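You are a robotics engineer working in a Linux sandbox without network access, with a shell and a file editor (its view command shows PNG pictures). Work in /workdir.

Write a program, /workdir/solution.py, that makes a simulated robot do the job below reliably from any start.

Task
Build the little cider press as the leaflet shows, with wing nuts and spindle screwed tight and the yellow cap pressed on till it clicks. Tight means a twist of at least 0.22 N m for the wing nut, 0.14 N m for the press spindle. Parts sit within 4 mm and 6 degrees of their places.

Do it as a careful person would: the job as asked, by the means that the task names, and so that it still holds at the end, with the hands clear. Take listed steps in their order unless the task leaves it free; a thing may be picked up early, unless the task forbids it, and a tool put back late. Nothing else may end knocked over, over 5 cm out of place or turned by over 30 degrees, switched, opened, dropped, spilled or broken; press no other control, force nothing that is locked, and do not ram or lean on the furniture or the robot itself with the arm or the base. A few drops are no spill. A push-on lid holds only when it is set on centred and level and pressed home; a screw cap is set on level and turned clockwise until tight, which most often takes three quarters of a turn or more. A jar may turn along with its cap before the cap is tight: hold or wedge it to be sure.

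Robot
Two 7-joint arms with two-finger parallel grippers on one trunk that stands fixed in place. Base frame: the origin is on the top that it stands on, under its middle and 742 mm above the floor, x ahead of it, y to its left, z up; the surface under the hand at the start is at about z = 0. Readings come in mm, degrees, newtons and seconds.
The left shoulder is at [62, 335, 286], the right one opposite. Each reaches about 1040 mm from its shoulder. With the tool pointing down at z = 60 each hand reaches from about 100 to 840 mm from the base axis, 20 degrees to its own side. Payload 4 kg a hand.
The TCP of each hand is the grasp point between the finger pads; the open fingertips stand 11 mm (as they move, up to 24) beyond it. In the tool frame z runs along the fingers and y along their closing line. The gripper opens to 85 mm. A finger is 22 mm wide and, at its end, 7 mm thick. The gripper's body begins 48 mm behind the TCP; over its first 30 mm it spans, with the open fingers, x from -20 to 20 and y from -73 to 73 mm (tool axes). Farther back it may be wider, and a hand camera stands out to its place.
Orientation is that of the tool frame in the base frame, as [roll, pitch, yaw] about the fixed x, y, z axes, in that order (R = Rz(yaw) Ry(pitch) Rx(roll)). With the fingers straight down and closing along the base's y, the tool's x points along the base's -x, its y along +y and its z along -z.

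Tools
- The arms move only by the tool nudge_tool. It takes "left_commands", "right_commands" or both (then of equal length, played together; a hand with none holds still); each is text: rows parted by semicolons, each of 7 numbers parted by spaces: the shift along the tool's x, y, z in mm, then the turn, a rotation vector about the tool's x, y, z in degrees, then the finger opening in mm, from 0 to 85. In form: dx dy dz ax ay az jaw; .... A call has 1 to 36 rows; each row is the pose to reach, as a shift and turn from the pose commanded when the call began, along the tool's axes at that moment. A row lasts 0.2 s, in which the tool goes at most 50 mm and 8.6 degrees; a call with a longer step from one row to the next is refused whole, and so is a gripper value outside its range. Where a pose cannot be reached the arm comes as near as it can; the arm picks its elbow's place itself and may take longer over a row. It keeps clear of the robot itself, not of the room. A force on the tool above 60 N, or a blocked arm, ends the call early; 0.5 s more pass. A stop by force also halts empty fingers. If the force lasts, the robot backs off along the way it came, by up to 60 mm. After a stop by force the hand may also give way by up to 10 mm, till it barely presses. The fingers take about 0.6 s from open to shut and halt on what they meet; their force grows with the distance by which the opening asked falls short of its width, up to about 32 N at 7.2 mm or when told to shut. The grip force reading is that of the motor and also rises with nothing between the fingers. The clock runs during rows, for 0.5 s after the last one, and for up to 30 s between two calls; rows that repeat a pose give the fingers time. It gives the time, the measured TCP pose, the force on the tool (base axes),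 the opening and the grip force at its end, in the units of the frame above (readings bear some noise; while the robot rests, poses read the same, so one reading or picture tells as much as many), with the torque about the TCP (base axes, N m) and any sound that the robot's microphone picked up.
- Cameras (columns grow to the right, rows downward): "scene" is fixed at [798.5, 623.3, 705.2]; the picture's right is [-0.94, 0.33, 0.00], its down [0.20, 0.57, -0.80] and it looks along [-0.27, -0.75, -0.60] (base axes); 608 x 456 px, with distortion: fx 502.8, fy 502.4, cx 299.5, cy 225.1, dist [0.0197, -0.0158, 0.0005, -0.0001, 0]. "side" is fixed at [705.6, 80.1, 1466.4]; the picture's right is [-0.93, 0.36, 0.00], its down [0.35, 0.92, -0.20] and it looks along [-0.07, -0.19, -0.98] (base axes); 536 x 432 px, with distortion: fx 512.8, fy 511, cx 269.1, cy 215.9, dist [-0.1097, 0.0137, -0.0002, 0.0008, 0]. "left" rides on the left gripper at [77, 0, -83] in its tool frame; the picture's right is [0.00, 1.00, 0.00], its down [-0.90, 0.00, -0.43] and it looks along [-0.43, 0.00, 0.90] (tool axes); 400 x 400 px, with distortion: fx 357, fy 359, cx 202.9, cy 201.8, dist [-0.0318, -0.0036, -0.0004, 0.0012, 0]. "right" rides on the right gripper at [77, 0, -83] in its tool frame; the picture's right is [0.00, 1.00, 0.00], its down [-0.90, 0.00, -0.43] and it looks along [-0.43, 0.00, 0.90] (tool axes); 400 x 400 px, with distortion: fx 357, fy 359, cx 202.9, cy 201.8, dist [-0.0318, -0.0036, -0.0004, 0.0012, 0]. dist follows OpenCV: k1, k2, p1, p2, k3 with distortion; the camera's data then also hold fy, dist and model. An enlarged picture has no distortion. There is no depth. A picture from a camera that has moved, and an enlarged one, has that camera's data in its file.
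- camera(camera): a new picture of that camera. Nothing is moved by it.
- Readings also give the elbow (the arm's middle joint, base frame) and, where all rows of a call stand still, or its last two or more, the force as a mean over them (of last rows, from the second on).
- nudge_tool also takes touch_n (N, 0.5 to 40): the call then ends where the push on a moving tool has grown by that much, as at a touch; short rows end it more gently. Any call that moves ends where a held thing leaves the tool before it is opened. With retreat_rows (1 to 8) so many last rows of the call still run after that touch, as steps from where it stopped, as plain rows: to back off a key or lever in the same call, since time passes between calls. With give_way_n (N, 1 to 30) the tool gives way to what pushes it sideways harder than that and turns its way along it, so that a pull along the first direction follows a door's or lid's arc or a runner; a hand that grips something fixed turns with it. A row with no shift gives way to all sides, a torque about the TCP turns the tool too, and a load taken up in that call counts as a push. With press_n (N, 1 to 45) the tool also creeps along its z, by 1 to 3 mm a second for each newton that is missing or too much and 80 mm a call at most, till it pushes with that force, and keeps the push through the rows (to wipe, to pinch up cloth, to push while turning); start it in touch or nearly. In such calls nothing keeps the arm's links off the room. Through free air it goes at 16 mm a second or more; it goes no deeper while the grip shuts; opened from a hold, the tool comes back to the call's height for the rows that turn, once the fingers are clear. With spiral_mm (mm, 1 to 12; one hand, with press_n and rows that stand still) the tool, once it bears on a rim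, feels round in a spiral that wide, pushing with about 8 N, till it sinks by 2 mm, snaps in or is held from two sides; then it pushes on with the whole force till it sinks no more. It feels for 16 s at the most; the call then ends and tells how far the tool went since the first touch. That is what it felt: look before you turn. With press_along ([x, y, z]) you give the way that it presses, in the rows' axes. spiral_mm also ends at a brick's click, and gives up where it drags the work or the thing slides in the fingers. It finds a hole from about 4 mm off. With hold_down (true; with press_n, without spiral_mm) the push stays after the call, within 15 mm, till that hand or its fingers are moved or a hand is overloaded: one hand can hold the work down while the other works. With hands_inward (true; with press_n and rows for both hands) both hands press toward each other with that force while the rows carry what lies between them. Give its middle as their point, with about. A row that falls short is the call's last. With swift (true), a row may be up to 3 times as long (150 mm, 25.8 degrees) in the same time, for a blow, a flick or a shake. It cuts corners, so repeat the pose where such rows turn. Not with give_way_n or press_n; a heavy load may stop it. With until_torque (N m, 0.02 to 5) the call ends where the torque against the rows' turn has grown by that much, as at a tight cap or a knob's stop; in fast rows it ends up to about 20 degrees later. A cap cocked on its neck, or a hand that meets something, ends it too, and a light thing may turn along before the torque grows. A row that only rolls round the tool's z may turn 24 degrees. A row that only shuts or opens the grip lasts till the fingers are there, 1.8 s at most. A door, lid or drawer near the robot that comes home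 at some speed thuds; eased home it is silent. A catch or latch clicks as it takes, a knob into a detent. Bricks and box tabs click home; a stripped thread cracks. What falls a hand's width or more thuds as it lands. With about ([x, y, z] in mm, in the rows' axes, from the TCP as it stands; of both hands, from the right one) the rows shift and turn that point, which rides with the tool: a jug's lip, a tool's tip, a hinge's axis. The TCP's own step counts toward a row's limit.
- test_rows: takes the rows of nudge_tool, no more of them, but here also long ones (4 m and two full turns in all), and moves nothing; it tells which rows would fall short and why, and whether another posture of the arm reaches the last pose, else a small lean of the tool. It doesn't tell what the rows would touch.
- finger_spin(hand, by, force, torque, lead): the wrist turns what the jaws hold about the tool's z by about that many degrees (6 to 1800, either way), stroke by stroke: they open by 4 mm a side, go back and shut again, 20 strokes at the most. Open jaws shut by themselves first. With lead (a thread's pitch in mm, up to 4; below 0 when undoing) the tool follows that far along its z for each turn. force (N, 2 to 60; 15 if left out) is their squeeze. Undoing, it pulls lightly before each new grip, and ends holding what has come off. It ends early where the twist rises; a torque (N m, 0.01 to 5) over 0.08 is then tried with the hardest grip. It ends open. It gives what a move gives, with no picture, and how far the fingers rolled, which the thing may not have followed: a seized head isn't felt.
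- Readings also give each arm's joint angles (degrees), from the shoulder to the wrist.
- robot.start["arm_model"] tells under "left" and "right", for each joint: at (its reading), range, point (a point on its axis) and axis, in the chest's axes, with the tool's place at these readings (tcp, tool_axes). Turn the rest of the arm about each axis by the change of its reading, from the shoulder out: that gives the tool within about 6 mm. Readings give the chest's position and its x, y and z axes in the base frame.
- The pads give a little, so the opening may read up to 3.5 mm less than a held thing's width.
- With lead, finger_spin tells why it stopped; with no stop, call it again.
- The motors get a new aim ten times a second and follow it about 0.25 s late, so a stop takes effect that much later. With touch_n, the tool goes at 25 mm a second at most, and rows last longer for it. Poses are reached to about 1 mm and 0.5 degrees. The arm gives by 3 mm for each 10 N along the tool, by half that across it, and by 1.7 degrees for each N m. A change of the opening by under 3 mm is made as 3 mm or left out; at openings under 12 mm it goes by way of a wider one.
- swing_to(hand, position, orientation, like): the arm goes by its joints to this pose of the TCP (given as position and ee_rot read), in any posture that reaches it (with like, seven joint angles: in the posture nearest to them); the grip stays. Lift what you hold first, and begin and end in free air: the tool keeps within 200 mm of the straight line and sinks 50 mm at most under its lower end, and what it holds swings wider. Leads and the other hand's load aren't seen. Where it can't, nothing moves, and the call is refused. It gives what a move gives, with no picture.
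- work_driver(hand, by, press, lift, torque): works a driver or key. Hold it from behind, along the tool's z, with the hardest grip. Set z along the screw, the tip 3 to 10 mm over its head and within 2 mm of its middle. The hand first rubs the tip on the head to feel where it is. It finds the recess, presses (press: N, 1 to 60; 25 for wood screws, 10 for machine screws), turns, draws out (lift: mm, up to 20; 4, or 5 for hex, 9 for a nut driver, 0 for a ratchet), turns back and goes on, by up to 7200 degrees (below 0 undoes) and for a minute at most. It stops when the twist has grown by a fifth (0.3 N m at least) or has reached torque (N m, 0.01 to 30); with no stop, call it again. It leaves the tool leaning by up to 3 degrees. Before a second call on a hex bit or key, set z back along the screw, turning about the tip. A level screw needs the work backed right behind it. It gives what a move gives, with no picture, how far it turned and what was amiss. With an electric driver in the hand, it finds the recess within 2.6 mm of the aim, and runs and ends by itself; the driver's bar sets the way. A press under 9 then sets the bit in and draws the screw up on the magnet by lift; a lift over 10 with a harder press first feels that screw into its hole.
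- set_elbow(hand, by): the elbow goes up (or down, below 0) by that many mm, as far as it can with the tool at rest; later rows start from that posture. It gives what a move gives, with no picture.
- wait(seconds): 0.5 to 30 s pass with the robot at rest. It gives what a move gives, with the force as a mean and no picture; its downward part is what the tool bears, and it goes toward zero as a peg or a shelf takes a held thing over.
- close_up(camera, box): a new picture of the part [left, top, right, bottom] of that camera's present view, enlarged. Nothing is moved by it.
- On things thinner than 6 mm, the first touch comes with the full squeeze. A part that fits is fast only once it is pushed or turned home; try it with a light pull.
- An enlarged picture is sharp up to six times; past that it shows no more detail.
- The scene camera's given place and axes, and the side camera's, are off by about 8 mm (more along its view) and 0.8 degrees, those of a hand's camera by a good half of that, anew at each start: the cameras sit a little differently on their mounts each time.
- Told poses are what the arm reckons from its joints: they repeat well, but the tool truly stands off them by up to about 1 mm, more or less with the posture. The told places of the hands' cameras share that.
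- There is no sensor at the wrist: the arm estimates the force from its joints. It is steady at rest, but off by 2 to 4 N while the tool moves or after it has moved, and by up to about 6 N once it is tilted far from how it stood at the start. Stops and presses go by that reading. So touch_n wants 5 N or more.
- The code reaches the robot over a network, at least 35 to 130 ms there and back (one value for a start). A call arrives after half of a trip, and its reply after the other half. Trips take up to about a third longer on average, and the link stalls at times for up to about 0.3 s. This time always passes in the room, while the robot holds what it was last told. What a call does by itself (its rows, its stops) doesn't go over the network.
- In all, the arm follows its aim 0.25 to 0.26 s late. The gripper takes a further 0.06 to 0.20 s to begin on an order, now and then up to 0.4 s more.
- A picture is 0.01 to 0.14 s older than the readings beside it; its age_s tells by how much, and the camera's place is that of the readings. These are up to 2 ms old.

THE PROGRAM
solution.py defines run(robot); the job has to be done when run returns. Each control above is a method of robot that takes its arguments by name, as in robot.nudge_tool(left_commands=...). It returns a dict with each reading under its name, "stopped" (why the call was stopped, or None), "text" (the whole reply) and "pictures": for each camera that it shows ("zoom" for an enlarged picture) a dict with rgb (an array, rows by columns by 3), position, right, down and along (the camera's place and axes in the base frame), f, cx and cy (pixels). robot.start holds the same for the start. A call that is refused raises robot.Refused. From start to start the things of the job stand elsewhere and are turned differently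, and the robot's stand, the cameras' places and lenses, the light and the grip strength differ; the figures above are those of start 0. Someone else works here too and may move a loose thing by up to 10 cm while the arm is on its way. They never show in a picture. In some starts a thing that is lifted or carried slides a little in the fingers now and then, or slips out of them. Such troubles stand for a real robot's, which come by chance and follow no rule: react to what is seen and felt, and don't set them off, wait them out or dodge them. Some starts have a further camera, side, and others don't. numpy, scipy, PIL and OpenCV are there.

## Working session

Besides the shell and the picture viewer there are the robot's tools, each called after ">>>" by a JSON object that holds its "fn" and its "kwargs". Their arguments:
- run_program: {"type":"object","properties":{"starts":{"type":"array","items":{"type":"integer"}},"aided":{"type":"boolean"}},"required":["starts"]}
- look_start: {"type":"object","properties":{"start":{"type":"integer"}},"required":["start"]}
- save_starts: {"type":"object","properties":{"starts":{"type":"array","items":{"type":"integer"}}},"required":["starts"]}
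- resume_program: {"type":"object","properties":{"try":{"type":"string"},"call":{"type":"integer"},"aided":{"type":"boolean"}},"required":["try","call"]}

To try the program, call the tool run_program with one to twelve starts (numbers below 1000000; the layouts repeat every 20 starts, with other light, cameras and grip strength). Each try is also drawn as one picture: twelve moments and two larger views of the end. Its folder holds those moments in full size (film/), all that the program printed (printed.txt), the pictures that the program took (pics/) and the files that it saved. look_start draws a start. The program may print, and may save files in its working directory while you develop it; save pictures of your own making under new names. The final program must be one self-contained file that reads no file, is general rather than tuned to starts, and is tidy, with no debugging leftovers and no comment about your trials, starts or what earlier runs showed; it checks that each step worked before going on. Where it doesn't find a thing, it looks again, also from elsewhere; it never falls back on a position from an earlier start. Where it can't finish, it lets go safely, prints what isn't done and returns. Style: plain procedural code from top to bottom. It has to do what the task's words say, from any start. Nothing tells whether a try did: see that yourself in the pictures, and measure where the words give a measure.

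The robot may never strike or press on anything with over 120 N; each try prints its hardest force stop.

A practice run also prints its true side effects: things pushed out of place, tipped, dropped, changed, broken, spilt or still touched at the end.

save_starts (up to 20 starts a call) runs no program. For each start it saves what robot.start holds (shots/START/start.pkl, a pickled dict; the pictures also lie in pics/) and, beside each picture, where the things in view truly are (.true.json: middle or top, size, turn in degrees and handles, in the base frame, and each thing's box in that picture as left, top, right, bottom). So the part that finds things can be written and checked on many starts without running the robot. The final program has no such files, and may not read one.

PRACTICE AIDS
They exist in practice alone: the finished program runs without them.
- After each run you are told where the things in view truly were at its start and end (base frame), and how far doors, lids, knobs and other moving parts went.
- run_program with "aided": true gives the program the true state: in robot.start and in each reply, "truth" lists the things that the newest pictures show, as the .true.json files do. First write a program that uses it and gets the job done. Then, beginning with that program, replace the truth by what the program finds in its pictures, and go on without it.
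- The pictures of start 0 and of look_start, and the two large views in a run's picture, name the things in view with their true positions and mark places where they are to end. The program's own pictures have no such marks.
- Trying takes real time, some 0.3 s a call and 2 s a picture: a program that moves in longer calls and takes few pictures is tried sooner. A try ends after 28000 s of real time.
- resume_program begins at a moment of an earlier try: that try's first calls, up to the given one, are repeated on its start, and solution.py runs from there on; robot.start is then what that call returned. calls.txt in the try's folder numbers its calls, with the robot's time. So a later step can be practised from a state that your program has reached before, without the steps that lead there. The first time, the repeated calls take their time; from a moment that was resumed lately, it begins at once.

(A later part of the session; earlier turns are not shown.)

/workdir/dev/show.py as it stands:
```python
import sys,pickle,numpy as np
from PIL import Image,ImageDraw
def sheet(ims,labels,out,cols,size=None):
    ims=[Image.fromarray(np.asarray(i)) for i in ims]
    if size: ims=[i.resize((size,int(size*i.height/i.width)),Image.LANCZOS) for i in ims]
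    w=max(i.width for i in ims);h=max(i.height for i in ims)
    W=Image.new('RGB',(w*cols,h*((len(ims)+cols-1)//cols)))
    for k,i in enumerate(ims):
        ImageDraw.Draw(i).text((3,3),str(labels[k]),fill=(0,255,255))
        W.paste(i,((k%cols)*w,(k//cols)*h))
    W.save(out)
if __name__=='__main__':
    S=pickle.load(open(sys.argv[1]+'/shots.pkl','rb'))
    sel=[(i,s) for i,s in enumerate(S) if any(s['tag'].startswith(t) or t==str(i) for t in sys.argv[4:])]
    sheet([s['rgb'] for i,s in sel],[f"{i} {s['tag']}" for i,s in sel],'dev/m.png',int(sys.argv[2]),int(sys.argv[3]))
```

```bash
cd /workdir; cat src/60_handle.py src/70_steps.py
```

```text
# ---------------------------------------------------------------- taking and placing

def grip_of(name, yaw, lean=0.0, side=1):
    """The tool's pose in the part's frame, with the camera on the side that yaw points to."""
    part = PARTS[name]
    pads = downward(0, 0, part["hold"] + 5 + 11 * abs(np.sin(np.radians(lean))), yaw)
    return pads @ pose(0, side * HOOP_RADIUS * (name == "hoop"), 0, pitch=lean) @ pose(z=5 - fingertips(part["width"]))


def grips_of(name):
    """The ways to hold a part, each with a cost for leaning."""
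    period = SHAPES[name]["period"] or 30
    yaws = np.arange(0, 360, period) + (90 if name == "stave" else 0)
    leans = (0,) if name in ("stave", "hoop", "plate", "beam") else (0, -8, 8, -16, 16, -24, 24)
    return [(grip_of(name, yaw, lean, side), 4 * bool(lean) + abs(lean) / 4)
            for yaw in yaws for lean in leans for side in ((1, -1) if name == "hoop" else (1,))]


def crowding(tool, hand_outline, points):
    return max(0.0, 12 - clearance(hand_outline, tool, points)) if len(points) else 0.0


def edge_points(things):
    return np.vstack([np.zeros((0, 3))] + [moved(place, thing["edges"][:, :3]) for thing, place in things])


def best_goal(hand, name, grip, goals):
    """The cost and the pose of the goal, of several that look alike, that suits the grip best."""
    outline, posts = hand_shape(PARTS[name]["width"] + 8), edge_points(standing(hand)[:1])
    options = []
    for goal in (state[hand]["press"] @ goal for goal in goals):
        tool = goal @ grip
        camera_inside = (tool[:2, 0] @ (tool - state[hand]["press"])[:2, 3]) < 0
        cost = max(strain(hand, tool), strain(hand, raised(tool, PARTS[name]["mouth"] + 25))) + 1.5 * (not camera_inside)
        options.append((cost + (crowding(tool, outline, posts) if cost < 1000 else 0), goal))
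    return min(options, key=lambda option: option[0])


def plan(name, place, goals, failed):
    """The hand and the grip that suit both the part's place and its goal, unlike the tool poses that failed."""
    others = [(SHAPES[other], at) for other, places in state["found"].items() for at in places if gap(at, place) > 15]
    near = edge_points(others + standing("left"))
    near, outline = near[norm(near[:, :2] - place[:2, 3], axis=1) < 200], hand_shape(PARTS[name]["opening"])
    options = []
    for hand in HANDS:
        for grip, cost in grips_of(name):
            tool = place @ grip
            cost += max(strain(hand, tool), strain(hand, raised(tool, 75)))
            cost += 20 * sum(np.abs(six_of(inv(tool) @ other)).max() < 25 for other in failed)
            if cost < 1000:
                cost += 2 * (norm(state[hand]["pose"][:3, 3] - PARK[hand]) < 10) + crowding(tool, outline, near)
                options.append((cost + best_goal(hand, name, grip, goals)[0], hand, grip))
    cost, hand, grip = min(options, key=lambda option: option[0], default=(1000, None, None))
    if cost >= 1000:
        raise Trouble(f"the {name} is out of reach")
    return hand, grip


def held_pose(hand):
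    return state[hand]["pose"] @ inv(state[hand]["grip"])


def holds(hand, name):
    return -4 < state[hand]["width"] - PARTS[name]["width"] < 3


def take(name, goals, failed):
    """Finds a part and lifts it. Gives the hand that holds it."""
    part, rise = PARTS[name], SHAPES[name]["height"] - PARTS[name]["hold"]
    for shift in (0, 80, -120):
        if places_of(name):
            break
        survey(shift)
    else:
        raise Trouble(f"no {name} is to be seen")
    guess = places_of(name).pop(0)
    hand, grip = plan(name, guess, goals, failed)
    arm = state[use(hand)]
    travel(hand, raised(guess @ grip, rise + 45), part["opening"])
    place = inspect(hand, name, guess)
    if place is None:
        state["found"][name] = search_near(hand, name, guess) + places_of(name)
        raise Trouble(f"the {name} is not where it was seen")
    glide(hand, raised(place @ grip, rise + 8))
    if feel(hand, place @ grip):
        set_jaw(hand, 0)
    if arm["jaw"] > 0 or not holds(hand, name):
        failed.append(place @ grip)
        let_go(hand, part["opening"], rise + 45)
        places_of(name).insert(0, place)
        raise Trouble(f"the {name} was not gripped")
    centred = inv(arm["pose"]) @ place
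    centred[1, 3] = inv(grip)[1, 3]
    arm.update(load=name, grip=inv(centred), source=place)
    lift(hand, 55)
    return hand


def measure_hold(hand):
    """Finds from a picture how the part lies in the fingers now. Gives the view."""
    arm, name = state[hand], state[hand]["load"]
    if not holds(hand, name):
        raise Trouble(f"the {name} has left the fingers")
    thing = SHAPES[name]
    view = look(hand, moved(held_pose(hand), thing["middle"]), thing["radius"] + 12)
    tool, others, pads = view["tool"], standing(hand), pose(z=fingertips(arm["width"]) - 6)
    expected = tool @ inv(arm["grip"])
    edges = visible_edges(thing, expected, view, others)
    slides = np.array([tool @ pads @ pose(x, 0, z, pitch=pitch) @ inv(pads) @ inv(arm["grip"])
                       for x in np.arange(-8, 8.1, 1) for z in np.arange(-6, 14.1, 1) for pitch in np.arange(-24, 24.1, 2)])
    ranks = np.argsort(-agreement(view, slides, edges[::1 + len(edges) // 120], 2.0).mean(axis=1))
    pivot = arm["grip"] @ pads
    place, quality = fit([view], thing, expected, (1, 0.7, 0.15, 0.5, 0.7, 0.7 * bool(thing["period"])), others=others, pivot=pivot)
    slid, merit = max((fit([view], thing, start, (3, 0.7, 3, 1, 4, 2 * bool(thing["period"])), others=others, pivot=pivot)
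                       for start in [expected, *slides[ranks[:40:8]]]), key=lambda found: found[1])
    if merit > quality + 0.12:
        place, quality = slid, merit
    if quality < 0.3:
        raise Trouble(f"the {name} lies askew in the fingers")
    arm["grip"] = inv(place) @ tool
    return view


def tip_target(hand, point):
    """The aim that brings the middle of the held part's underside to a point, without turning the tool."""
    arm = state[hand]
    target = arm["aim"].copy()
    target[:3, 3] = point + (arm["pose"] - held_pose(hand))[:3, 3]
    return target


def insert(hand, goal):
    """Lowers the held part into its place, as far as the fingers can follow it."""
    arm, name = state[hand], state[hand]["load"]
    part = PARTS[name]
    travel(hand, raised(goal @ arm["grip"], part["mouth"] + 9))
    for x, y in ((0, 0), (0, 0), (0, 0.8), (0, -0.8), (1.2, 0), (-1.2, 0), (0, 1.6), (0, -1.6), (2.4, 0), (-2.4, 0)):
        for _ in range(3):
            view = measure_hold(hand)
            turn = six_of(inv(goal) @ held_pose(hand))[3:]
            if norm(turn) > 0.8:
                glide(hand, raised(goal @ arm["grip"], part["mouth"] + 9))
            if norm(turn) < 3:
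                break
        point = goal[:3, 3] + arm["pose"][:3, :2] @ [x, y] * [1, 1, 0]
        if name == "stave":
            others = standing(hand) + [(SHAPES[name], held_pose(hand))]
            seen, quality = fit([view], SHAPES["stripes"], arm["press"], (1, 1, 0, 0, 0, 0.1), (1.2, 0.8), others)
            point += (seen @ inv(arm["press"]) @ goal - goal)[:3, 3] * (quality > 0.6)
        tips = goal @ arm["grip"] @ pose(z=fingertips(arm["width"]))
        depth = max(-3.0, part["floor"] - tips[2, 3] + 11 * abs(tips[2, 0]))
        glide(hand, tip_target(hand, point + [0, 0, part["mouth"] + 4]))
        feel(hand, tip_target(hand, point + [0, 0, depth]), 7)
        if not holds(hand, name):
            raise Trouble(f"the {name} has left the fingers")
        if held_pose(hand)[2, 3] - goal[2, 3] < max(part["rest"], min(depth + 1, part["mouth"] - 3)):
            return
        lift(hand, goal[2, 3] + part["mouth"] + 9 - held_pose(hand)[2, 3])
    raise Trouble(f"the {name} does not go in")


def let_go(hand, opening, height):
    arm = state[hand]
    set_jaw(hand, opening)
    arm["load"] = None
    lift(hand, height)


def put_back(hand):
    """Sets a part that is still held down where it was taken from."""
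    arm, name = state[hand], state[hand]["load"]
    if name and arm["width"] > 2:
        travel(hand, raised(arm["source"] @ arm["grip"], 50))
        feel(hand, raised(arm["source"] @ arm["grip"], -4))
        let_go(hand, PARTS[name]["opening"], 60)
        places_of(name).insert(0, arm["source"])
    elif name:
        let_go(hand, 85, 30)
        state["found"][name] = []


def locate(hand, name, goal, low, high, radius=None):
    """The pose of a part that has been let go between two heights above its goal, or None."""
    thing, others = SHAPES[name], standing(hand)
    middle = moved(goal, thing["middle"]) + [0, 0, (low + high) / 2 + thing["height"] / 5]
    view = look(hand, middle, radius or thing["radius"] + 10)
    yaws = np.arange(0, thing["period"], 4) if name in ("nut", "spindle") else [0]
    starts = []
    for yaw in yaws:
        stack = np.array([raised(goal, z) @ pose(yaw=yaw) for z in np.arange(low, high + 0.1, 0.7)])
        scores = agreement(view, stack, visible_edges(thing, stack[0], view, others), 1.5).mean(axis=1)
        starts += [(scores[k], stack[k]) for k in np.argsort(-scores)[:2]]
    starts = [start for _, start in sorted(starts, key=lambda start: -start[0])[:6]] + [goal]
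    loose = 1.5 if name in ("hoop", "plate", "block") else 0.4
    place, quality = max((fit([view], thing, start, (loose, loose, 2, 1, 1, 3 * bool(thing["period"])), others=others)
                          for start in starts), key=lambda found: found[1])
    return place if quality > 0.35 else None
# ---------------------------------------------------------------- screwing and pressing

def roll(hand, angle, jaw, **options):
    """Turns the tool about its own axis, clockwise from above."""
    start, count = state[hand]["aim"], int(abs(angle) / 23) + 1
    return send(hand, [start @ pose(yaw=angle * (k + 1) / count) for k in range(count)], jaw, **options)


def tighten(hand, idle, twist_wanted, samples):
    """Turns on in small steps while the wrist's twist is read. Tells whether it rose to what is wanted."""
    readings = []
    while len(readings) < 24 and wrist_turn(hand, state[hand]["aim"]) > -170:
        start = state[hand]["aim"]
        send(hand, [start @ pose(yaw=2)] + [start @ pose(yaw=4)] * 3)
        readings.append(state[hand]["torque"][2] - idle)
        if len(readings) >= samples and np.mean(readings[-samples:]) >= twist_wanted or readings[-1] > 0.85:
            return True
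    return False


def screw_down(name, home):
    """Screws a nut or the spindle, which sits at the start of its thread, down in half turns till it is tight."""
    lead, opening, alarm, twist_wanted, samples = (1.5, 62, 0.35, 0.5, 3) if name == "nut" else (1.75, 46, 0.28, 0.24, 6)
    hand = use(nearest_hand(state["left"]["press"] @ home))
    arm = state[hand]
    goal = arm["press"] @ home
    idle, tight = [], False
    for _ in range(4):
        travel(hand, downward(*goal[:2, 3], goal[2, 3] + SHAPES[name]["height"] + 60, azimuth(hand, goal) + 60), opening)
        place = locate(hand, name, goal, -1, 12)
        if place is None or gap(place, goal) > 2.5:
            raise Trouble(f"the {name} is not on its thread")
        height = place[2, 3] - goal[2, 3]
        if tight and height < 1.2:
            return inv(arm["press"]) @ place
        tools = [pose(*place[:3, 3], yaw_of(place)) @ grip_of(name, yaw) for yaw in np.arange(0, 360, SHAPES[name]["period"])]
        tool = min(tools, key=lambda tool: abs(wrist_turn(hand, tool) - 30))
        glide(hand, raised(tool, 25))
        if not feel(hand, tool):
            lift(hand, 30)
            continue
        tight = False
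        for _ in range(int(2 * height / lead) + 4):
            set_jaw(hand, 0)
            if not holds(hand, name):
                break
            angle = wrist_turn(hand, arm["aim"]) + 90
            if roll(hand, angle, 0, until_torque=alarm)["stopped"] or height - angle / 360 * lead < -0.6:
                tight = tighten(hand, np.median(idle + [0]), twist_wanted, samples)
                break
            idle.append(arm["torque"][2])
            height -= angle / 360 * lead
            set_jaw(hand, opening)
            roll(hand, -180, opening)
            glide(hand, downward(*place[:2, 3], (goal @ grip_of(name, 0))[2, 3] + max(0, height), heading(arm["aim"])))
        let_go(hand, opening, 30)
    raise Trouble(f"the {name} does not come tight")


def press_on(hand, point, most):
    """Pushes down on a point with the shut fingertips, step by step. Tells whether something clicked."""
    arm = state[hand]
    target = downward(*point[:2], point[2] + fingertips(0), heading(arm["aim"]))
    glide(hand, raised(target, 25), 0)
    glide(hand, raised(target, 8))
    idle, clicked = arm["force"][2], False
    feel(hand, raised(target, -15), 6)
    for _ in range(30):
        if clicked or arm["force"][2] - idle > most:
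            break
        start = arm["aim"]
        reply = send(hand, [raised(start, -1), *[raised(start, -2)] * 3])
        clicked = "click" in reply["text"]
        if reply["stopped"]:
            break
    lift(hand, arm["pose"][2, 3] - arm["aim"][2, 3] + 40)
    return clicked


# ---------------------------------------------------------------- the job

def set_in(name, goals):
    """Fetches a part and leaves it at one of the goals, given in the press's frame. Gives the hand and that goal."""
    failed = []
    for _ in range(8):
        try:
            hand = take(name, goals, failed)
            goal = best_goal(hand, name, state[hand]["grip"], goals)[1]
            insert(hand, goal)
            let_go(hand, PARTS[name]["width"] + 9, SHAPES[name]["height"] - PARTS[name]["hold"] + 40)
            return hand, goal
        except Trouble as trouble:
            print(f"Trying again: {trouble}.")
            for hand in HANDS:
                put_back(hand)
    raise Trouble(f"the {name} could not be set in")


def homes(name, centre=None, yaw=0.0):
    """The poses that a part may have when it is home, in the press's frame."""
    centre = np.eye(4) if centre is None else centre
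    period = {"nut": 30, "handle": 180}.get(name, SHAPES[name]["period"] or 30)
    return [pose(*centre[:2, 3], PARTS[name]["home"], yaw + turn) for turn in np.arange(0, 360, period)]


def mount(name, goals):
    """Sets in a part that only has to be put in its place, and sees that it is home."""
    hand, goal = set_in(name, goals)
    arm, thing = state[hand], SHAPES[name]
    for _ in range(3):
        if name in ("hoop", "plate", "block", "beam"):
            travel(hand, viewpoint(hand, moved(goal, thing["middle"]), azimuth(hand, goal), 330, 20), 85)
        place = locate(hand, name, goal, -2, PARTS[name]["mouth"] / 2 + 5)
        if place is not None and place[2, 3] - goal[2, 3] < 2.8 and np.abs(six_of(inv(goal) @ place)).max() < 4:
            state["built"].append((name, inv(arm["press"]) @ pose(*place[:2, 3], goal[2, 3], yaw_of(place))))
            return state["built"][-1][1]
        print(f"The {name} is not home yet.")
    raise Trouble(f"the {name} is not home")


def build(done):
    find_press()
    survey()
    for name in PARTS:
        places_of(name)
    for count in range(10):
        socket = pose(yaw=36 * count) @ pose(STAVE_RADIUS)
        mount("stave", homes("stave", socket, 36 * count + 90))
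    done.append("staves")
    mount("hoop", homes("hoop"))
    done.append("hoop")
    plate = mount("plate", homes("plate"))
    done.append("plate")
    mount("block", homes("block", plate))
    done.append("block")
    beam = mount("beam", homes("beam"))
    done.append("beam")
    for post in (pose(-POST_RADIUS), pose(POST_RADIUS)):
        set_in("nut", homes("nut", post))
        state["top"] = 224
        state["built"].append(("nut", screw_down("nut", homes("nut", post)[0])))
    done.append("wing nuts")
    set_in("spindle", homes("spindle", beam, 2))
    state["top"] = 240
    spindle = screw_down("spindle", homes("spindle", beam)[0])
    state["built"].append(("spindle", spindle))
    done.append("spindle")
    mount("handle", homes("handle", spindle, wrapped(yaw_of(spindle), 90)))
    done.append("handle")
    hand, goal = set_in("cap", homes("cap", spindle))
    if not press_on(hand, goal[:3, 3] + [0, 0, 16.5], 48):
        raise Trouble("the cap did not click")
    done.append("cap")


def run(robot):
    begin(robot)
    done = []
    try:
        build(done)
    except (Trouble, robot.Refused) as trouble:
        print(f"Stopped: {trouble}.")
    for hand in HANDS:
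        try:
            put_back(hand)
            park(hand)
        except (Trouble, robot.Refused) as trouble:
            print(f"The {hand} hand is not parked: {trouble}.")
    missing = [step for step in ("staves", "hoop", "plate", "block", "beam", "wing nuts", "spindle", "handle", "cap") if step not in done]
    print("Not done: " + ", ".join(missing) + "." if missing else "The press is built.")
```

```bash
cd /workdir; cat dev/hook.py dev/ld.py dev/sv.py dev/build.py dev/ed.py; ls runs; ls runs/020_start6 | head -20
```

```text
# ---- dev hook
import pickle as _pk, time as _tm, sys as _sys, traceback as _tb
np.set_printoptions(suppress=True,precision=2,linewidth=250)
_V=[];_T0=_tm.time();_N=[0,0.0];_LOG=open('log.txt','w',buffering=1)
_print=print
def log(*a): _print('%4d %6.1f'%tuple(_N),*a,file=_LOG)
def print(*a): log('##',*a);_print('%4d'%_N[0],*a)
def P6(m): return None if m is None else np.r_[m[:3,3],Rotation.from_matrix(m[:3,:3]).as_euler('xyz',degrees=True)[::-1]].round(2)
_look=look
def look(hand,*a,**k):
    v=_look(hand,*a,**k);v['n']=len(_V);v['hand']=hand;v['width']=state[hand]['width'];_V.append(v['n']);v['by']=_sys._getframe(1).f_code.co_name
    with open('views.pkl','ab') as f: _pk.dump({k:v[k] for k in('pose','tool','f','centre','rgb','n','hand','width','by')},f)
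    return v
_fit=fit;_F=[]
def fit(views,thing,place,*a,**k):
    r=_fit(views,thing,place,*a,**k)
    name=[n for n,s in SHAPES.items() if s is thing]
    d=dict(name=name[0] if name else '?',views=[v.get('n') for v in views],cams=[v['pose'] for v in views],start=place,place=r[0],q=r[1]);_F.append(d)
    with open('fits.pkl','ab') as f: _pk.dump(d,f)
    return r
_send=send
def send(hand,poses,jaw=None,**o):
    r=_send(hand,poses,jaw,**o);a=state[hand];e=six_of(inv(poses[-1])@a['pose'])
    extra={k:v for k,v in r.items() if not k.startswith(('left','right','chest','text','time','stopped','pictures')) or 'short' in k}
    who=_sys._getframe(1).f_code.co_name
    if r['stopped'] or np.abs(e).max()>2.5 or extra or who in('tighten','press_on') or (who=='roll' and jaw==0) or (a['load'] and abs(a['width']-PARTS[a['load']]['width'])>2.5 and a['jaw']==0):
        log('  send',who,hand,len(poses),o,P6(a['pose']),'e',e,'F',a['force'],'T',a['torque'],'w',a['width'],(r['stopped'] or '')[:130].replace('the force on the tool changed by as much as was asked','touch'),extra or '', a['joints'] if np.abs(e).max()>2.5 and not r['stopped'] else '')
    return r
def _wrap(name,fmt):
    f=globals()[name]
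    def g(*a,**k):
        n=len(_F);pre=state[a[0]].get('grip') if a and a[0] in HANDS else None
        r=f(*a,**k);log(name,fmt(a,r,_F[n:],pre));return r
    globals()[name]=g
_q=lambda F:'v%s q'%(F[-1]['views'] if F else '')+' '.join('%.2f'%f['q'] for f in F[:9])
_wrap('inspect',lambda a,r,F,p:f"{a[0]} {a[1]} {P6(r)} d {None if r is None else six_of(inv(a[2])@r)} {_q(F)}")
_wrap('measure_hold',lambda a,r,F,p:f"{a[0]} {state[a[0]]['load']} w {state[a[0]]['width']} d {six_of(p@inv(state[a[0]]['grip']) if 0 else inv(p)@state[a[0]]['grip'])} free {six_of(inv(p)@inv(max(F[1:],key=lambda f:f['q'])['place'])@r['tool'])} {_q(F)}")
_wrap('locate',lambda a,r,F,p:f"{a[0]} {a[1]} {None if r is None else six_of(inv(a[2])@r)} {_q(F)}")
_wrap('spot',lambda a,r,F,p:f"{a[1]} {[(p[:2,3].round().astype(int).tolist(),round(yaw_of(p)%180)) for p in r]} q {sorted([round(float(f['q']),2) for f in F])[::-1][:14]}")
_wrap('plan',lambda a,r,F,p:f"{a[0]} {r[0]} {P6(a[1]@r[1])}")
_wrap('calibrate',lambda a,r,F,p:f"{a[0]} {r} {P6(state[a[0]]['press'])} {six_of(inv(state[a[0]]['told mount'])@state[a[0]]['mount'])}")
_wrap('insert',lambda a,r,F,p:f"{a[0]} at {six_of(inv(a[1])@held_pose(a[0]))}")
_wrap('tighten',lambda a,r,F,p:f"{a} {r}")
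_screw=screw_down
def screw_down(*a):
    log('===== screw',a[0]);dump_state('state_%d.pkl'%_N[0]);return _screw(*a)
_press_on=press_on
def press_on(*a):
    log('===== press');dump_state('state_%d.pkl'%_N[0]);return _press_on(*a)
def dump_state(name='state.pkl'):
    st={k:v for k,v in state.items() if k!='robot'}
    st['survey']=[{k:v for k,v in w.items() if isinstance(k,str) and k!='image'} for w in st['survey']]
    _pk.dump(st,open(name,'wb'))
def load_state(robot,path):
    state.update(_pk.load(open(path,'rb')));state['robot']=_R(robot)
    for v in state['survey']: v['image']=60*np.log(cv2.GaussianBlur(v['rgb'].astype(np.float32),(0,0),.8)+40)
    note(robot.wait(seconds=.5))
    for h in HANDS: state[h]['aim']=state[h]['pose']
class _R:
    def __init__(s,r): s.r=r;s.start=r.start;s.Refused=r.Refused
    def __getattr__(s,n):
        def f(*a,**k):
            x=getattr(s.r,n)(*a,**k);_N[0]+=1;_N[1]=x.get('time_s',_N[1]);return x
        return f
_set_in=set_in
def set_in(name,goals):
    log('=====',name,'real %.0f'%(_tm.time()-_T0))
    if name!='stave' or len(state['built'])==1: dump_state('state_%d.pkl'%_N[0])
    return _set_in(name,goals)
_run=run
def run(robot):
    try: _run(_R(robot))
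    except Exception: log(_tb.format_exc());_print(_tb.format_exc()[-600:])
    log('end real %.0f'%(_tm.time()-_T0));dump_state()
import pickle,sys,glob,numpy as np,time
exec('\n'.join(open(f).read() for f in sorted(glob.glob('src/*.py'))))
from show import sheet
np.set_printoptions(suppress=True,precision=2,linewidth=200)
def P6(m): return np.r_[m[:3,3],Rotation.from_matrix(m[:3,:3]).as_euler('xyz',degrees=True)[::-1]].round(2)
def rd(p):
    out=[]
    with open(p,'rb') as f:
        while 1:
            try: out.append(pickle.load(f))
            except EOFError: return out
def rdir(n):
    n=str(n).split('_');return sorted(glob.glob(f'runs/{int(n[0]):03d}_start'+(n[1] if n[1:] else '*')))[0]
def views(n):
    V=rd(rdir(n)+'/views.pkl')
    for v in V:
        v['image']=60*np.log(cv2.GaussianBlur(v['rgb'].astype(np.float32),(0,0),.8)+40);v['fingers']=[(finger_shape(v['width']),v['tool'])]
    return V
def draw(v,thing,P,im=None,col=(0,255,255),k=1,others=()):
    if im is None: im=cv2.resize(v['rgb'],None,fx=k,fy=k,interpolation=cv2.INTER_CUBIC)
    E=visible_edges(thing,P,v,others)
    for p in project(v,moved(P,E[:,:3])): cv2.circle(im,tuple(np.round(((p+.5)*k-.5)*16).astype(int).tolist()),12,col,-1,cv2.LINE_AA,4)
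    return im
# sv.py RUN cols size n n n-m ... : views with the last fits drawn
from ld import *
V=views(sys.argv[1]);F=rd(rdir(sys.argv[1])+'/fits.pkl') if glob.glob(rdir(sys.argv[1])+'/fits.pkl') else []
ids=[]
for a in sys.argv[4:]:
    if a=='raw': F=[];continue
    a=a.split('-');ids+=range(int(a[0]),min(len(V),int(a[-1])+1))
ims=[];lab=[]
for i in ids:
    v=V[i];im=v['rgb'].copy();l=str(i);best={}
    for f in F:
        if i in f['views'] and (f['name'] not in best or len(f['views'])>len(best[f['name']]['views']) or f['q']>best[f['name']]['q']): best[f['name']]=f
    for f,c in zip(best.values(),[(0,255,255),(0,255,0),(255,0,255),(255,255,0)]*5):
        if f['name'] in SHAPES: draw(dict(v,pose=f['cams'][f['views'].index(i)]),SHAPES[f['name']],f['place'],im,c);l+=' %s %.2f'%(f['name'],f['q'])
    ims.append(im);lab.append(l)
sheet(ims,lab,'dev/m.png',int(sys.argv[2]),int(sys.argv[3]))
import sys,glob
parts=[open(f).read().strip('\n') for f in sorted(glob.glob('src/*.py'))]
out='\n\n\n'.join(parts)+'\n'
for f in sys.argv[1:]: out+='\n'+open('dev/'+f+'.py').read()
open('solution.py','w').write(out);compile(out,'s','exec');print(len(out.splitlines()),'lines')
def sub(f,a,b):
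    f='src/'+f if '/' not in f else f
    s=open(f).read();assert s.count(a)==1,(f,s.count(a),a);open(f,'w').write(s.replace(a,b))
002_start0
003_start0
004_start0
005_start0
006_start0
007_start0
008_start0
008_start5
009_start0
010_start0
011_start0
012_start0
013_start0
014_start0
015_start0
016_start0
017_start0
018_start0
019_start0
019_start5
020_start1
020_start2
020_start3
020_start4
020_start6
020_start7
calls.txt
film
film.png
fits.pkl
log.txt
pics
printed.txt
solution.py
state.pkl
state_92.pkl
views.pkl
```

```bash
cd /workdir; head -c 5000 runs/020_start7/log.txt; echo ....; grep -n "=====" runs/020_start7/log.txt | tail -15; tail -n 75 runs/020_start7/log.txt | cut -c1-260
```

```text
  37   55.3 calibrate right True [ 454.95 -146.16    0.     89.91    0.      0.  ] [-2.1   1.26 13.34  0.23 -0.4   0.39]
  66   93.4 calibrate left True [ 455.4  -144.79    0.     89.93    0.      0.  ] [ 3.59 -0.99 -4.8  -0.29 -0.05  0.15]
  92  128.7 spot stave [([558, -347], 179), ([558, -438], 179), ([626, -393], 179), ([626, -485], 178), ([626, -438], 179), ([558, -392], 180), ([626, -348], 1), ([558, -485], 3), ([631, -531], 180), ([559, -530], 0)] q [0.53, 0.5, 0.49, 0.47, 0.46, 0.45, 0.41, 0.38, 0.37, 0.37, 0.33, 0.31, 0.31, 0.31]
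  92  128.7 spot hoop [([429, -436], 0)] q [1.02, 0.32, 0.27]
  92  128.7 spot plate [([409, 85], 180), ([223, 234], 0)] q [0.68, 0.51, 0.42, 0.4, 0.37, 0.36, 0.33, 0.26]
  92  128.7 spot block [([395, 221], 90)] q [0.91, 0.39, 0.2, 0.19, 0.17, 0.16, 0.15, 0.11]
  92  128.7 spot beam [([615, -146], 90)] q [1.05, 0.61, 0.44, 0.41, 0.28, 0.27, 0.26, 0.25]
  92  128.7 spot nut [([605, 205], 89), ([605, 130], 89)] q [0.48, 0.44, 0.26, 0.19, 0.18, 0.18, 0.12, 0.1]
  92  128.7 spot spindle [([605, 55], 90)] q [0.42, 0.24, 0.1, 0.08, 0.07, 0.01, -0.05, -0.07]
  92  128.7 spot handle [([515, 115], 90)] q [0.69, 0.33, 0.3, 0.24, 0.23, 0.21, 0.19, 0.18]
  92  128.7 spot cap [([516, 246], 180), ([606, 209], 180)] q [0.84, 0.55, 0.47, 0.4, 0.38, 0.37, 0.32, 0.21]
  92  128.7 ===== stave real 268
  92  128.7 plan stave right [ 558.43 -346.94  128.62  -91.23    0.   -180.  ]
  96  167.1 inspect right stave [ 558.64 -346.86   12.     -0.08    0.      0.  ] d [0.21 0.08 0.   0.   0.   1.15] v[25] q0.70 0.70 0.26
 104  181.0 measure_hold right stave w 29.9 d [ 0.08 -0.33 -0.02  0.11  0.67  0.03] free [ 0.82 -0.34 -0.97  0.12  0.49  0.33] v[26] q0.81 0.83 0.83 0.83 0.53 0.74 0.83
 106  183.3 insert right at [-0.1   0.43 13.99  0.67 -0.09 -0.06]
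 110  186.6 locate right stave [ 0.14  0.14 -2.42 -0.19 -0.1   0.17] v[27] q0.77 0.77 0.76
 110  186.6 ===== stave real 331
 110  186.6 plan stave right [ 558.16 -438.16  128.62  -90.87    0.   -180.  ]
 114  194.7 inspect right stave [ 558.62 -438.67   12.     -0.05    0.      0.  ] d [ 0.47 -0.5   0.    0.    0.    0.82] v[28] q0.72 0.72 0.39
 121  205.1 measure_hold right stave w 29.9 d [ 1.6  -0.06 -3.25  0.01 -0.79 -0.  ] free [ 1.6  -0.06 -3.25  0.01 -0.79 -0.  ] v[29] q0.78 1.00 1.01 1.01 1.00 0.89 1.01
 124  208.3 insert right at [ 0.61 -0.01 10.44 -0.19 -0.19 -0.06]
 128  211.6 locate right stave [ 0.12  0.07 -0.52 -0.05  0.08  0.08] v[30] q0.72 0.72 0.72
 128  211.6 ===== stave real 377
 128  211.6 plan stave right [ 625.67 -392.93  128.62  -90.56    0.   -180.  ]
 131  216.2 inspect right stave [ 626.79 -392.97   12.     -0.01    0.      0.  ] d [ 1.12 -0.03  0.    0.    0.    0.55] v[31] q0.74 0.74 0.35
 138  226.5 measure_hold right stave w 29.9 d [ 2.75 -0.19 -3.35 -0.53 -1.   -0.18] free [ 2.75 -0.19 -3.35 -0.53 -1.   -0.18] v[32] q0.68 0.93 0.94 0.93 0.93 0.93 0.70
 141  229.6 insert right at [ 0.75  0.52 11.66 -0.    0.17 -0.09]
 145  233.3 locate right stave [-0.09 -0.02 -0.56 -0.22  0.03 -0.06] v[33] q0.53 0.52 0.53
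 145  233.3 ===== stave real 421
 145  233.3 plan stave right [ 626.24 -484.58  128.62  -91.89    0.   -180.  ]
 148  238.4 inspect right stave [ 626.83 -485.06   12.      0.23    0.      0.  ] d [ 0.61 -0.45  0.    0.    0.    2.12] v[34] q0.78 0.78 0.25
 156  250.6 measure_hold right stave w 29.9 d [ 3.23 -0.14 -7.06 -0.26 -0.93 -0.08] free [ 3.23 -0.14 -7.06 -0.26 -0.93 -0.08] v[35] q0.41 0.66 1.03 1.02 1.00 1.02 0.82
 159  253.9 insert right at [ 0.09  0.19  7.53 -0.13 -0.06  0.04]
 163  257.2 locate right stave [ 0.04  0.05 -2.63 -0.33  0.16 -0.2 ] v[36] q0.62 0.61 0.58
 163  257.2 ===== stave real 465
 163  257.2 plan stave right [ 626.06 -438.43  128.62  -90.77    0.   -180.  ]
 166  262.8 inspect right stave [ 626.7  -439.05   12.     -0.19    0.      0.  ] d [ 0.64 -0.61  0.    0.    0.    0.58] v[37] q0.76 0.75 0.31
 174  275.4 measure_hold right stave w 29.9 d [ 2.98 -0.12 -3.26 -0.18 -1.2  -0.31] free [ 2.98 -0.12 -3.26 -0.18 -1.2  -0.31] v[38] q0.73 0.92 0.93 0.92 0.92 0.64 0.91
 177  278.5 insert right at [ 0.55 -0.53 10.45  0.1   0.12 -0.1 ]
 181  282.0 locate right stave [-0.05  0.03 -2.04 -0.39  0.16  0.34] v[39] q0.57 0.58 0.56
 181  282.0 ===== stave real 510
 181  282.0 plan stave right [ 558.45 -391.84  128.62  -90.2     0.   -180.  ]
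 185  289.1 inspect right stave [ 558.47 -393.06   12.     -0.12    0.      0.  ] d [ 0.03 -1.22  0.    0.    0.    0.08] v[40] q0.77 0.77 0.21
 193  303.1 measure_hold right stave w 29.9 d [ 0.26 -0.13 -0.01 -0.12  0.04 -0.04] free [ 2.09 -0.07 -2.1  -0.09 -0.52 -0.04] v[41] q0.72 0.82 0.76 0.83 0.74 0.75 0.82
 195  305.6 insert right at [-0.04 -0.48 13.59  0.04 -0.02  0.23]
 199  309.0 locate right stave [-0.07  0.07 -1.22  0.02  0.06  0.19] v[42] q0.67 0.66 0.66
 199  309.0 ===== stave real 553
 199  309.0 plan stave right [ 626.18 -347.59  128.62  -89.36    0.    180.  ]
 203  317.1 inspect right stave [ 626.71 -347.04   12.     -0.08    0.      0.  ] d [ 0.54  0.5....
60: 232  352.5 ===== stave real 633
66: 249  375.2 ===== stave real 674
72: 266  399.5 ===== hoop real 718
78: 283  424.4 ===== plate real 759
85: 300  452.5 ===== block real 800
93: 317  479.9 ===== beam real 851
100: 334  506.5 ===== nut real 899
111: 348  528.6 ===== screw nut
132: 425  673.1 ===== nut real 1301
143: 455  711.6 ===== screw nut
164: 533  863.0 ===== spindle real 1753
172: 547  885.9 ===== screw spindle
195: 625 1023.1 ===== handle real 2170
202: 641 1044.8 ===== cap real 2213
208: 658 1071.7 ===== press
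 524  849.4   send roll right 8 {'until_torque': 0.35} [455.5 -37.4 216.2  37.9  -0.1 179.9] e [ -0.46  -0.52   0.85  -0.07   0.09 -90.85] F [ 0.4 -1.9  1.5] T [-0.13 -0.06  0.14] w 18.7 stopped in row 5 (right hand): the torque grew by the amount asked; the c
 525  851.5   send tighten right 4 {} [455.9 -37.2 216.1  33.9  -0.2 179.9] e [ 0.44  0.06  0.1  -0.01  0.09  0.  ] F [ 1.67 -0.66  1.61] T [0.02 0.03 0.19] w 19.2   
 526  852.8   send tighten right 4 {} [455.5 -37.5 216.1  30.    0.  179.9] e [-0.05  0.09  0.1  -0.01 -0.11 -0.1 ] F [ 2.27 -1.81  3.6 ] T [0.1  0.25 0.16] w 19.5   
 527  854.2   send tighten right 4 {} [455.2 -37.8 216.3  26.8   0.  179.9] e [-0.44  0.23 -0.1  -0.02 -0.12 -0.9 ] F [ 2.39 -2.43  3.75] T [0.42 0.17 0.62] w 20.3   
 528  855.5   send tighten right 4 {} [455.2 -37.7 216.2  23.6   0.  179.8] e [-0.39  0.17 -0.   -0.13 -0.12 -1.7 ] F [ 1.72 -3.53  4.57] T [0.53 0.21 0.82] w 20.8   
 528  855.5 tighten ('right', np.float64(0.03), 0.5, 3) True
 533  863.0 locate right nut [  0.07  -0.11   0.21  -0.29   0.31 150.86] v[77] q0.81 0.81 0.81 0.81 0.49 0.49 0.26
 533  863.0 ===== spindle real 1753
 533  863.0 plan spindle right [ 605.21   54.86   94.94   90.31    0.   -180.  ]
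 536  867.3 inspect right spindle [605.28  53.95  12.    89.27   0.     0.  ] d [-0.91 -0.07  0.    0.    0.   -1.04] v[78] q0.72 0.71 0.14
 538  871.0   send <genexpr> right 11 {'touch_n': 8} [ 604.4   53.7   91.7   89.4   -0.1 -179.8] e [-0.26 -0.88  3.24  0.2   0.1  -0.13] F [ 1.2 -1.5  1.3] T [0.11 0.25 0.06] w 58.8   [32.0, 61.0, -8.9, 46.2, 7.9, 73.4, 50.7]
 540  874.0   send follow right 3 {} [604.8  54.4 146.6  89.    0.1 180. ] e [ 0.45 -0.49  3.34  0.   -0.1   0.27] F [ 0.2 -2.5 -2.4] T [ 0.19  0.   -0.03] w 32.0   [32.4, 58.5, -9.0, 41.2, 7.8, 80.7, 50.7]
 543  878.4 measure_hold right spindle w 32.0 d [ 0.06  0.27 -0.01  0.16  0.48  0.07] free [ 0.16  0.27 -0.12  0.23  0.47  0.39] v[79] q0.79 0.80 0.80 0.80 0.80 0.80 0.66
 545  883.2   send <genexpr> right 14 {'touch_n': 7} [ 455.1 -144.9  225.8   91.7    0.2 -180. ] e [ -0.49   0.06 -11.3    0.05   0.    -0.03] F [-0.6 -2.9  1.6] T [0.43 0.   0.03] w 32.0 stopped in row 14 (right hand): touch; the commanded pose now lies on th
 545  883.2 insert right at [-0.31 -0.05 10.8  -0.06  0.58  0.13]
 547  885.9 ===== screw spindle
 550  888.3 locate right spindle [-0.11 -0.   11.56  0.3   0.23 88.68] v[80] q0.87 0.85 0.84 0.85 0.86 0.85 0.19
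 554  896.0   send roll right 7 {'until_torque': 0.28} [ 455.3 -146.4  228.1  -64.6    0.1 -179.8] e [ 0.19 -0.19  0.91  0.2  -0.1   0.24] F [-1.9 -2.   0. ] T [0.31 0.31 0.04] w 32.0   
 559  906.3   send roll right 8 {'until_torque': 0.28} [ 454.9 -146.   227.5  -64.4    0.1 -179.7] e [-0.48  0.15  0.71  0.27 -0.04  0.03] F [-1.6 -4.7  0.4] T [ 0.38  0.13 -0.01] w 32.0   
 564  916.9   send roll right 8 {'until_torque': 0.28} [ 454.9 -145.9  226.8  -64.3    0.1 -179.8] e [-0.68 -0.01  0.59  0.14 -0.13 -0.09] F [-1.1 -2.4 -0.2] T [0.46 0.2  0.11] w 32.0   
 569  926.6   send roll right 8 {'until_torque': 0.28} [ 454.9 -146.2  225.7  -64.7    0.  -179.8] e [-0.14  0.25  1.02  0.14 -0.03  0.35] F [ 0.8 -6.1 -2.9] T [ 0.01 -0.08 -0.01] w 32.0   
 574  936.8   send roll right 8 {'until_torque': 0.28} [ 454.9 -145.6  225.1  -64.3    0.2 -179.8] e [-0.84 -0.22  0.56  0.14 -0.2  -0.07] F [-0.5 -2.4  0.5] T [0.33 0.14 0.06] w 32.0   
 579  945.7   send roll right 8 {'until_torque': 0.28} [ 455.3 -146.1  223.7  -64.8   -0.1 -179.8] e [-0.12 -0.42  0.92  0.2   0.16  0.44] F [ 1.1 -6.6  2.4] T [0.33 0.05 0.23] w 32.0   
 584  955.1   send roll right 8 {'until_torque': 0.28} [ 455.1 -146.2  223.2  -64.6   -0.1 -179.9] e [-0.12 -0.13  0.69  0.13  0.1   0.24] F [ 1.6 -6.2  0.1] T [ 0.19 -0.03  0.17] w 32.0   
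 589  964.5   send roll right 8 {'until_torque': 0.28} [ 454.9 -146.3  221.8  -64.7    0.  -179.8] e [-0.12  0.09  1.15  0.23 -0.06  0.34] F [ 1.1 -6.4  1.9] T [ 0.25 -0.12  0.11] w 32.0   
 594  973.7   send roll right 8 {'until_torque': 0.28} [ 455.  -145.9  221.5  -64.6    0.1 -179.7] e [-0.5   0.1   0.63  0.33 -0.1   0.23] F [ 2.3 -7.5  0.8] T [0.45 0.07 0.17] w 32.0   
 599  983.1   send roll right 8 {'until_torque': 0.28} [ 454.9 -146.2  220.3  -64.9    0.  -179.7] e [-0.19  0.16  0.91  0.3  -0.03  0.54] F [ 1.7 -5.9  2.1] T [0.1  0.1  0.02] w 32.0   
 604  992.9   send roll right 8 {'until_torque': 0.28} [ 454.7 -146.1  220.1  -64.6    0.3 -179.7] e [-0.38  0.19  0.29  0.3  -0.27  0.24] F [ 2.8 -4.6 -0.1] T [0.25 0.12 0.04] w 32.0   
 609 1003.1   send roll right 8 {'until_torque': 0.28} [ 454.8 -146.1  218.7  -64.5   -0.1 -179.8] e [-0.36  0.22  0.78  0.23  0.1   0.14] F [ 1.7 -4.7  0.9] T [0.26 0.01 0.12] w 32.0   
 614 1010.2   send roll right 8 {'until_torque': 0.28} [ 455.  -146.1  218.7   98.2   -0.3  180. ] e [  -0.15   -0.23   -0.01    0.3     0.08 -162.55] F [ 1.9 -1.3  0.7] T [ 0.26  0.28 -0.18] w 32.0 stopped in row 2 (right hand): the torque grew by the amount 
 615 1011.6   send tighten right 4 {} [ 455.  -146.1  218.6   95.3   -0.3  180. ] e [-0.    0.    0.1  -0.02  0.   -1.1 ] F [ 2.28 -2.59  1.76] T [0.28 0.38 0.33] w 32.0   
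 616 1013.0   send tighten right 4 {} [ 455.  -146.   218.6   91.5   -0.3  180. ] e [ 0.1   0.    0.1  -0.03  0.   -1.3 ] F [ 0.76 -2.02  1.96] T [0.17 0.17 0.34] w 32.0   
 617 1014.3   send tighten right 4 {} [ 455.  -146.   218.6   87.5   -0.3  180. ] e [ 0.1  -0.01  0.1  -0.06  0.01 -1.3 ] F [ 1.29 -0.32  2.8 ] T [-0.06  0.3   0.34] w 32.0   
 618 1015.7   send tighten right 4 {} [ 455.  -146.2  218.5   82.9   -0.3 -179.9] e [-0.1   0.01  0.2   0.02  0.01 -0.7 ] F [ 0.75 -1.27  0.6 ] T [0.18 0.14 0.1 ] w 31.7   
 619 1017.0   send tighten right 4 {} [ 455.1 -145.7  218.6   79.2   -0.3 -179.9] e [ 0.41  0.02  0.1   0.    0.02 -1.  ] F [ 0.89 -0.56 -0.24] T [0.13 0.06 0.3 ] w 31.2   
 620 1018.4   send tighten right 4 {} [ 455.1 -146.   218.5   75.7   -0.3 -179.9] e [ 0.12  0.07  0.2  -0.01  0.02 -1.5 ] F [ 1.06 -1.14  1.47] T [0.11 0.11 0.49] w 31.7   
 620 1018.4 tighten ('right', np.float64(0.06), 0.24, 6) True
 625 1023.1 locate right spindle [-0.15  0.    0.75  0.01  0.33 -0.53] v[81] q0.82 0.82 0.82 0.82 0.81 0.80 0.82
 625 1023.1 ===== handle real 2170
 625 1023.1 plan handle right [515.34 115.16  38.54  89.96   0.   180.  ]
 628 1028.1 inspect right handle [515.31 114.54  12.    89.94   0.     0.  ] d [-0.62  0.03  0.    0.    0.   -0.02] v[82] q0.96 0.97 0.03
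 635 1037.7 measure_hold right handle w 23.9 d [ 0.3   0.08 -0.   -0.01  0.05  0.08] free [ 2.54  0.01 -2.   -0.13 -0.36  0.11] v[83] q0.76 0.79 0.83 0.83 0.80 0.83 0.82
 637 1041.4   send <genexpr> right 7 {'touch_n': 7} [ 455.3 -147.1  230.7   89.6    0.1 -179.9] e [ 0.41  0.18 -3.1   0.    0.05 -0.03] F [ 1.3 -1.9 -0.5] T [0.28 0.13 0.06] w 23.9 stopped in row 7 (right hand): touch; the commanded pose now lies on the row's 
 637 1041.4 insert right at [ 0.42 -0.14  0.1  -0.09 -0.05  0.14]
 641 1044.8 locate right handle [-0.08 -0.12  0.36  0.31  0.28 -0.17] v[84] q0.78 0.78 0.78
 641 1044.8 ===== cap real 2213
 641 1044.8 plan cap left [515.67 245.88  39.14  30.     0.   180.  ]
 646 1056.1 inspect left cap [514.48 245.07  12.     0.     0.     0.  ] d [-1.19 -0.8   0.    0.    0.    0.  ] v[85] q0.78 0.78 0.25
 653 1066.0 measure_hold left cap w 21.6 d [-1.01 -0.31  2.48 -0.03 -2.14  0.  ] free [-1.01 -0.31  2.48 -0.03 -2.14  0.  ] v[86] q0.50 0.81 0.89 0.90 0.68 0.61 0.81
 656 1069.6   send <genexpr> left 4 {'touch_n': 7} [ 453.9 -144.9  249.3   -0.2    2.3  179.5] e [ 0.21  0.44 -7.09 -0.11  0.07  0.11] F [0.2 1.2 2.9] T [-0.27 -0.07  0.08] w 21.6 stopped in row 4 (left hand): touch; the commanded pose now lies on the row's li
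 656 1069.6 insert left at [ 0.69 -0.1   4.08 -0.13 -0.12 -0.21]
 658 1071.7 ===== press
 661 1075.1   send <genexpr> left 6 {'touch_n': 6} [ 455.3 -145.1  263.3   -0.1    0.   180. ] e [ -0.19   0.11 -17.48   0.     0.    -0.01] F [0.  1.6 0.9] T [-0.14  0.01  0.1 ] w 0.0 stopped in row 4 (left hand): touch; the commanded pose now lies on the row
 662 1076.5   send press_on left 4 {} [ 455.4 -145.2  263.3   -0.1    0.   179.9] e [-0.    0.1  -2.   -0.1   0.   -0.01] F [-0.04  1.59  3.34] T [-0.11  0.02  0.09] w 0.0   
 663 1077.8   send press_on left 4 {} [ 455.6 -145.4  263.2   -0.1   -0.1  179.9] e [ 0.2   0.3  -3.9  -0.1   0.1  -0.01] F [-0.31  1.89  5.87] T [-0.12  0.03  0.1 ] w 0.0   [52.6, 46.0, 6.9, 44.9, -4.9, 89.1, -47.6]
 664 1079.2   send press_on left 4 {} [ 455.6 -145.5  263.1   -0.1   -0.1  179.8] e [ 0.2   0.4  -5.8  -0.2   0.1  -0.01] F [-0.94  2.49  8.63] T [-0.1   0.03  0.09] w 0.0   [52.6, 46.0, 6.8, 45.1, -4.9, 88.9, -47.6]
 665 1080.5   send press_on left 4 {} [ 455.4 -145.4  263.1   -0.1   -0.3  179.6] e [-0.    0.3  -7.8  -0.4   0.3  -0.01] F [-0.17  1.96 11.28] T [-0.07  0.06  0.08] w 0.0   [52.6, 45.7, 6.8, 45.6, -4.9, 88.4, -47.6]
 666 1081.9   send press_on left 4 {} [ 455.4 -145.5  263.    -0.1   -0.4  179.6] e [-0.    0.4  -9.7  -0.4   0.4  -0.01] F [-0.59  2.28 13.64] T [-0.02  0.08  0.07] w 0.0   [52.6, 45.6, 6.8, 45.8, -4.9, 88.3, -47.6]
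 667 1083.2   send press_on left 4 {} [ 455.4 -145.5  263.    -0.1   -0.4  179.5] e [ -0.     0.4  -11.7   -0.5    0.4   -0.01] F [-0.97  2.67 16.42] T [0.   0.1  0.07] w 0.0   [52.6, 45.5, 6.8, 46.0, -4.9, 88.1, -47.6]
 668 1084.6   send press_on left 4 {} [ 455.5 -145.3  262.9   -0.2   -0.4  179.4] e [  0.1   0.2 -13.6  -0.6   0.4   0.1] F [-1.6   2.44 18.97] T [-0.02  0.17  0.05] w 0.0   [52.6, 45.4, 6.8, 46.2, -4.9, 87.9, -47.5]
 669 1086.0   send press_on left 4 {} [ 455.4 -145.4  262.9   -0.1   -0.5  179.4] e [ -0.    0.3 -15.6  -0.6   0.5  -0. ] F [-1.18  3.21 20.44] T [0.   0.15 0.06] w 0.0   [52.6, 45.4, 6.8, 46.2, -4.9, 87.8, -47.6]
 670 1087.3   send press_on left 4 {} [ 455.2 -145.2  261.9   -0.2   -0.4  179.5] e [ -0.2    0.1  -16.6   -0.5    0.4    0.09] F [-2.26  3.59 22.76] T [0.2  0.09 0.09] w 0.0  {'heard': 'snap'} [52.6, 45.4, 6.8, 46.3, -4.9, 87.8, -47.6]
 671 1088.7   send press_on left 4 {} [ 455.2 -145.2  261.9   -0.2   -0.5  179.4] e [ -0.2   0.1 -18.6  -0.6   0.5   0.1] F [-4.07  4.8  26.03] T [0.22 0.11 0.09] w 0.0   [52.6, 45.4, 6.8, 46.5, -4.9, 87.6, -47.5]
 672 1090.0   send press_on left 4 {} [ 455.2 -145.2  261.9   -0.2   -0.5  179.4] e [ -0.2   0.1 -20.6  -0.6   0.5   0.1] F [-4.45  5.3  28.5 ] T [0.23 0.13 0.08] w 0.0   [52.6, 45.3, 6.8, 46.6, -4.9, 87.5, -47.5]
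 673 1091.4   send press_on left 4 {} [ 455.2 -145.2  261.8   -0.2   -0.6  179.3] e [ -0.2   0.1 -22.5  -0.7   0.6   0.1] F [-4.84  5.79 30.8 ] T [0.25 0.13 0.08] w 0.0   [52.6, 45.2, 6.8, 46.8, -4.9, 87.3, -47.5]
 674 1092.8   send press_on left 4 {} [ 455.2 -145.2  261.8   -0.2   -0.6  179.3] e [ -0.2   0.1 -24.5  -0.7   0.6   0.1] F [-5.14  6.18 32.42] T [0.27 0.15 0.08] w 0.0   [52.6, 45.2, 6.8, 46.8, -4.9, 87.3, -47.5]
 675 1094.1   send press_on left 4 {} [ 455.2 -145.2  261.8   -0.2   -0.6  179.2] e [ -0.2   0.1 -26.5  -0.8   0.6   0.1] F [-5.7   6.86 34.95] T [0.27 0.16 0.07] w 0.0   [52.6, 45.1, 6.7, 47.0, -4.9, 87.1, -47.5]
 676 1095.5   send press_on left 4 {} [ 455.2 -145.2  261.8   -0.2   -0.7  179.1] e [ -0.2   0.1 -28.5  -0.9   0.7   0.1] F [-6.29  7.61 37.5 ] T [0.3  0.19 0.08] w 0.0   [52.6, 45.1, 6.7, 47.1, -4.9, 87.0, -47.5]
 677 1096.8   send press_on left 4 {} [ 455.2 -145.3  261.8   -0.2   -0.7  179.1] e [ -0.2   0.2 -30.5  -0.9   0.7   0.1] F [-6.9   8.36 40.07] T [0.33 0.2  0.08] w 0.0   [52.6, 45.0, 6.7, 47.3, -4.9, 86.8, -47.5]
 678 1098.2   send press_on left 4 {} [ 455.3 -145.3  261.7   -0.2   -0.8  179. ] e [ -0.1   0.2 -32.4  -1.    0.8   0.1] F [-7.49  9.06 42.64] T [0.34 0.22 0.08] w 0.0   [52.6, 44.9, 6.7, 47.4, -4.9, 86.7, -47.5]
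 679 1099.6   send press_on left 4 {} [ 455.3 -145.3  261.7   -0.2   -0.8  178.9] e [ -0.1   0.2 -34.4  -1.1   0.8   0.1] F [-8.56  8.84 45.16] T [0.35 0.25 0.09] w 0.0   [52.6, 44.8, 6.7, 47.6, -4.9, 86.4, -47.4]
 680 1100.9   send press_on left 4 {} [ 455.3 -145.3  261.7   -0.2   -0.9  178.9] e [ -0.1   0.2 -36.4  -1.1   0.9   0.1] F [-8.56 10.31 47.82] T [0.36 0.25 0.08] w 0.0   [52.6, 44.8, 6.7, 47.7, -4.9, 86.3, -47.5]
 681 1102.3 ## Stopped: the cap did not click.
 683 1108.3 ## Not done: cap.
 683 1108.3 end real 2385
```

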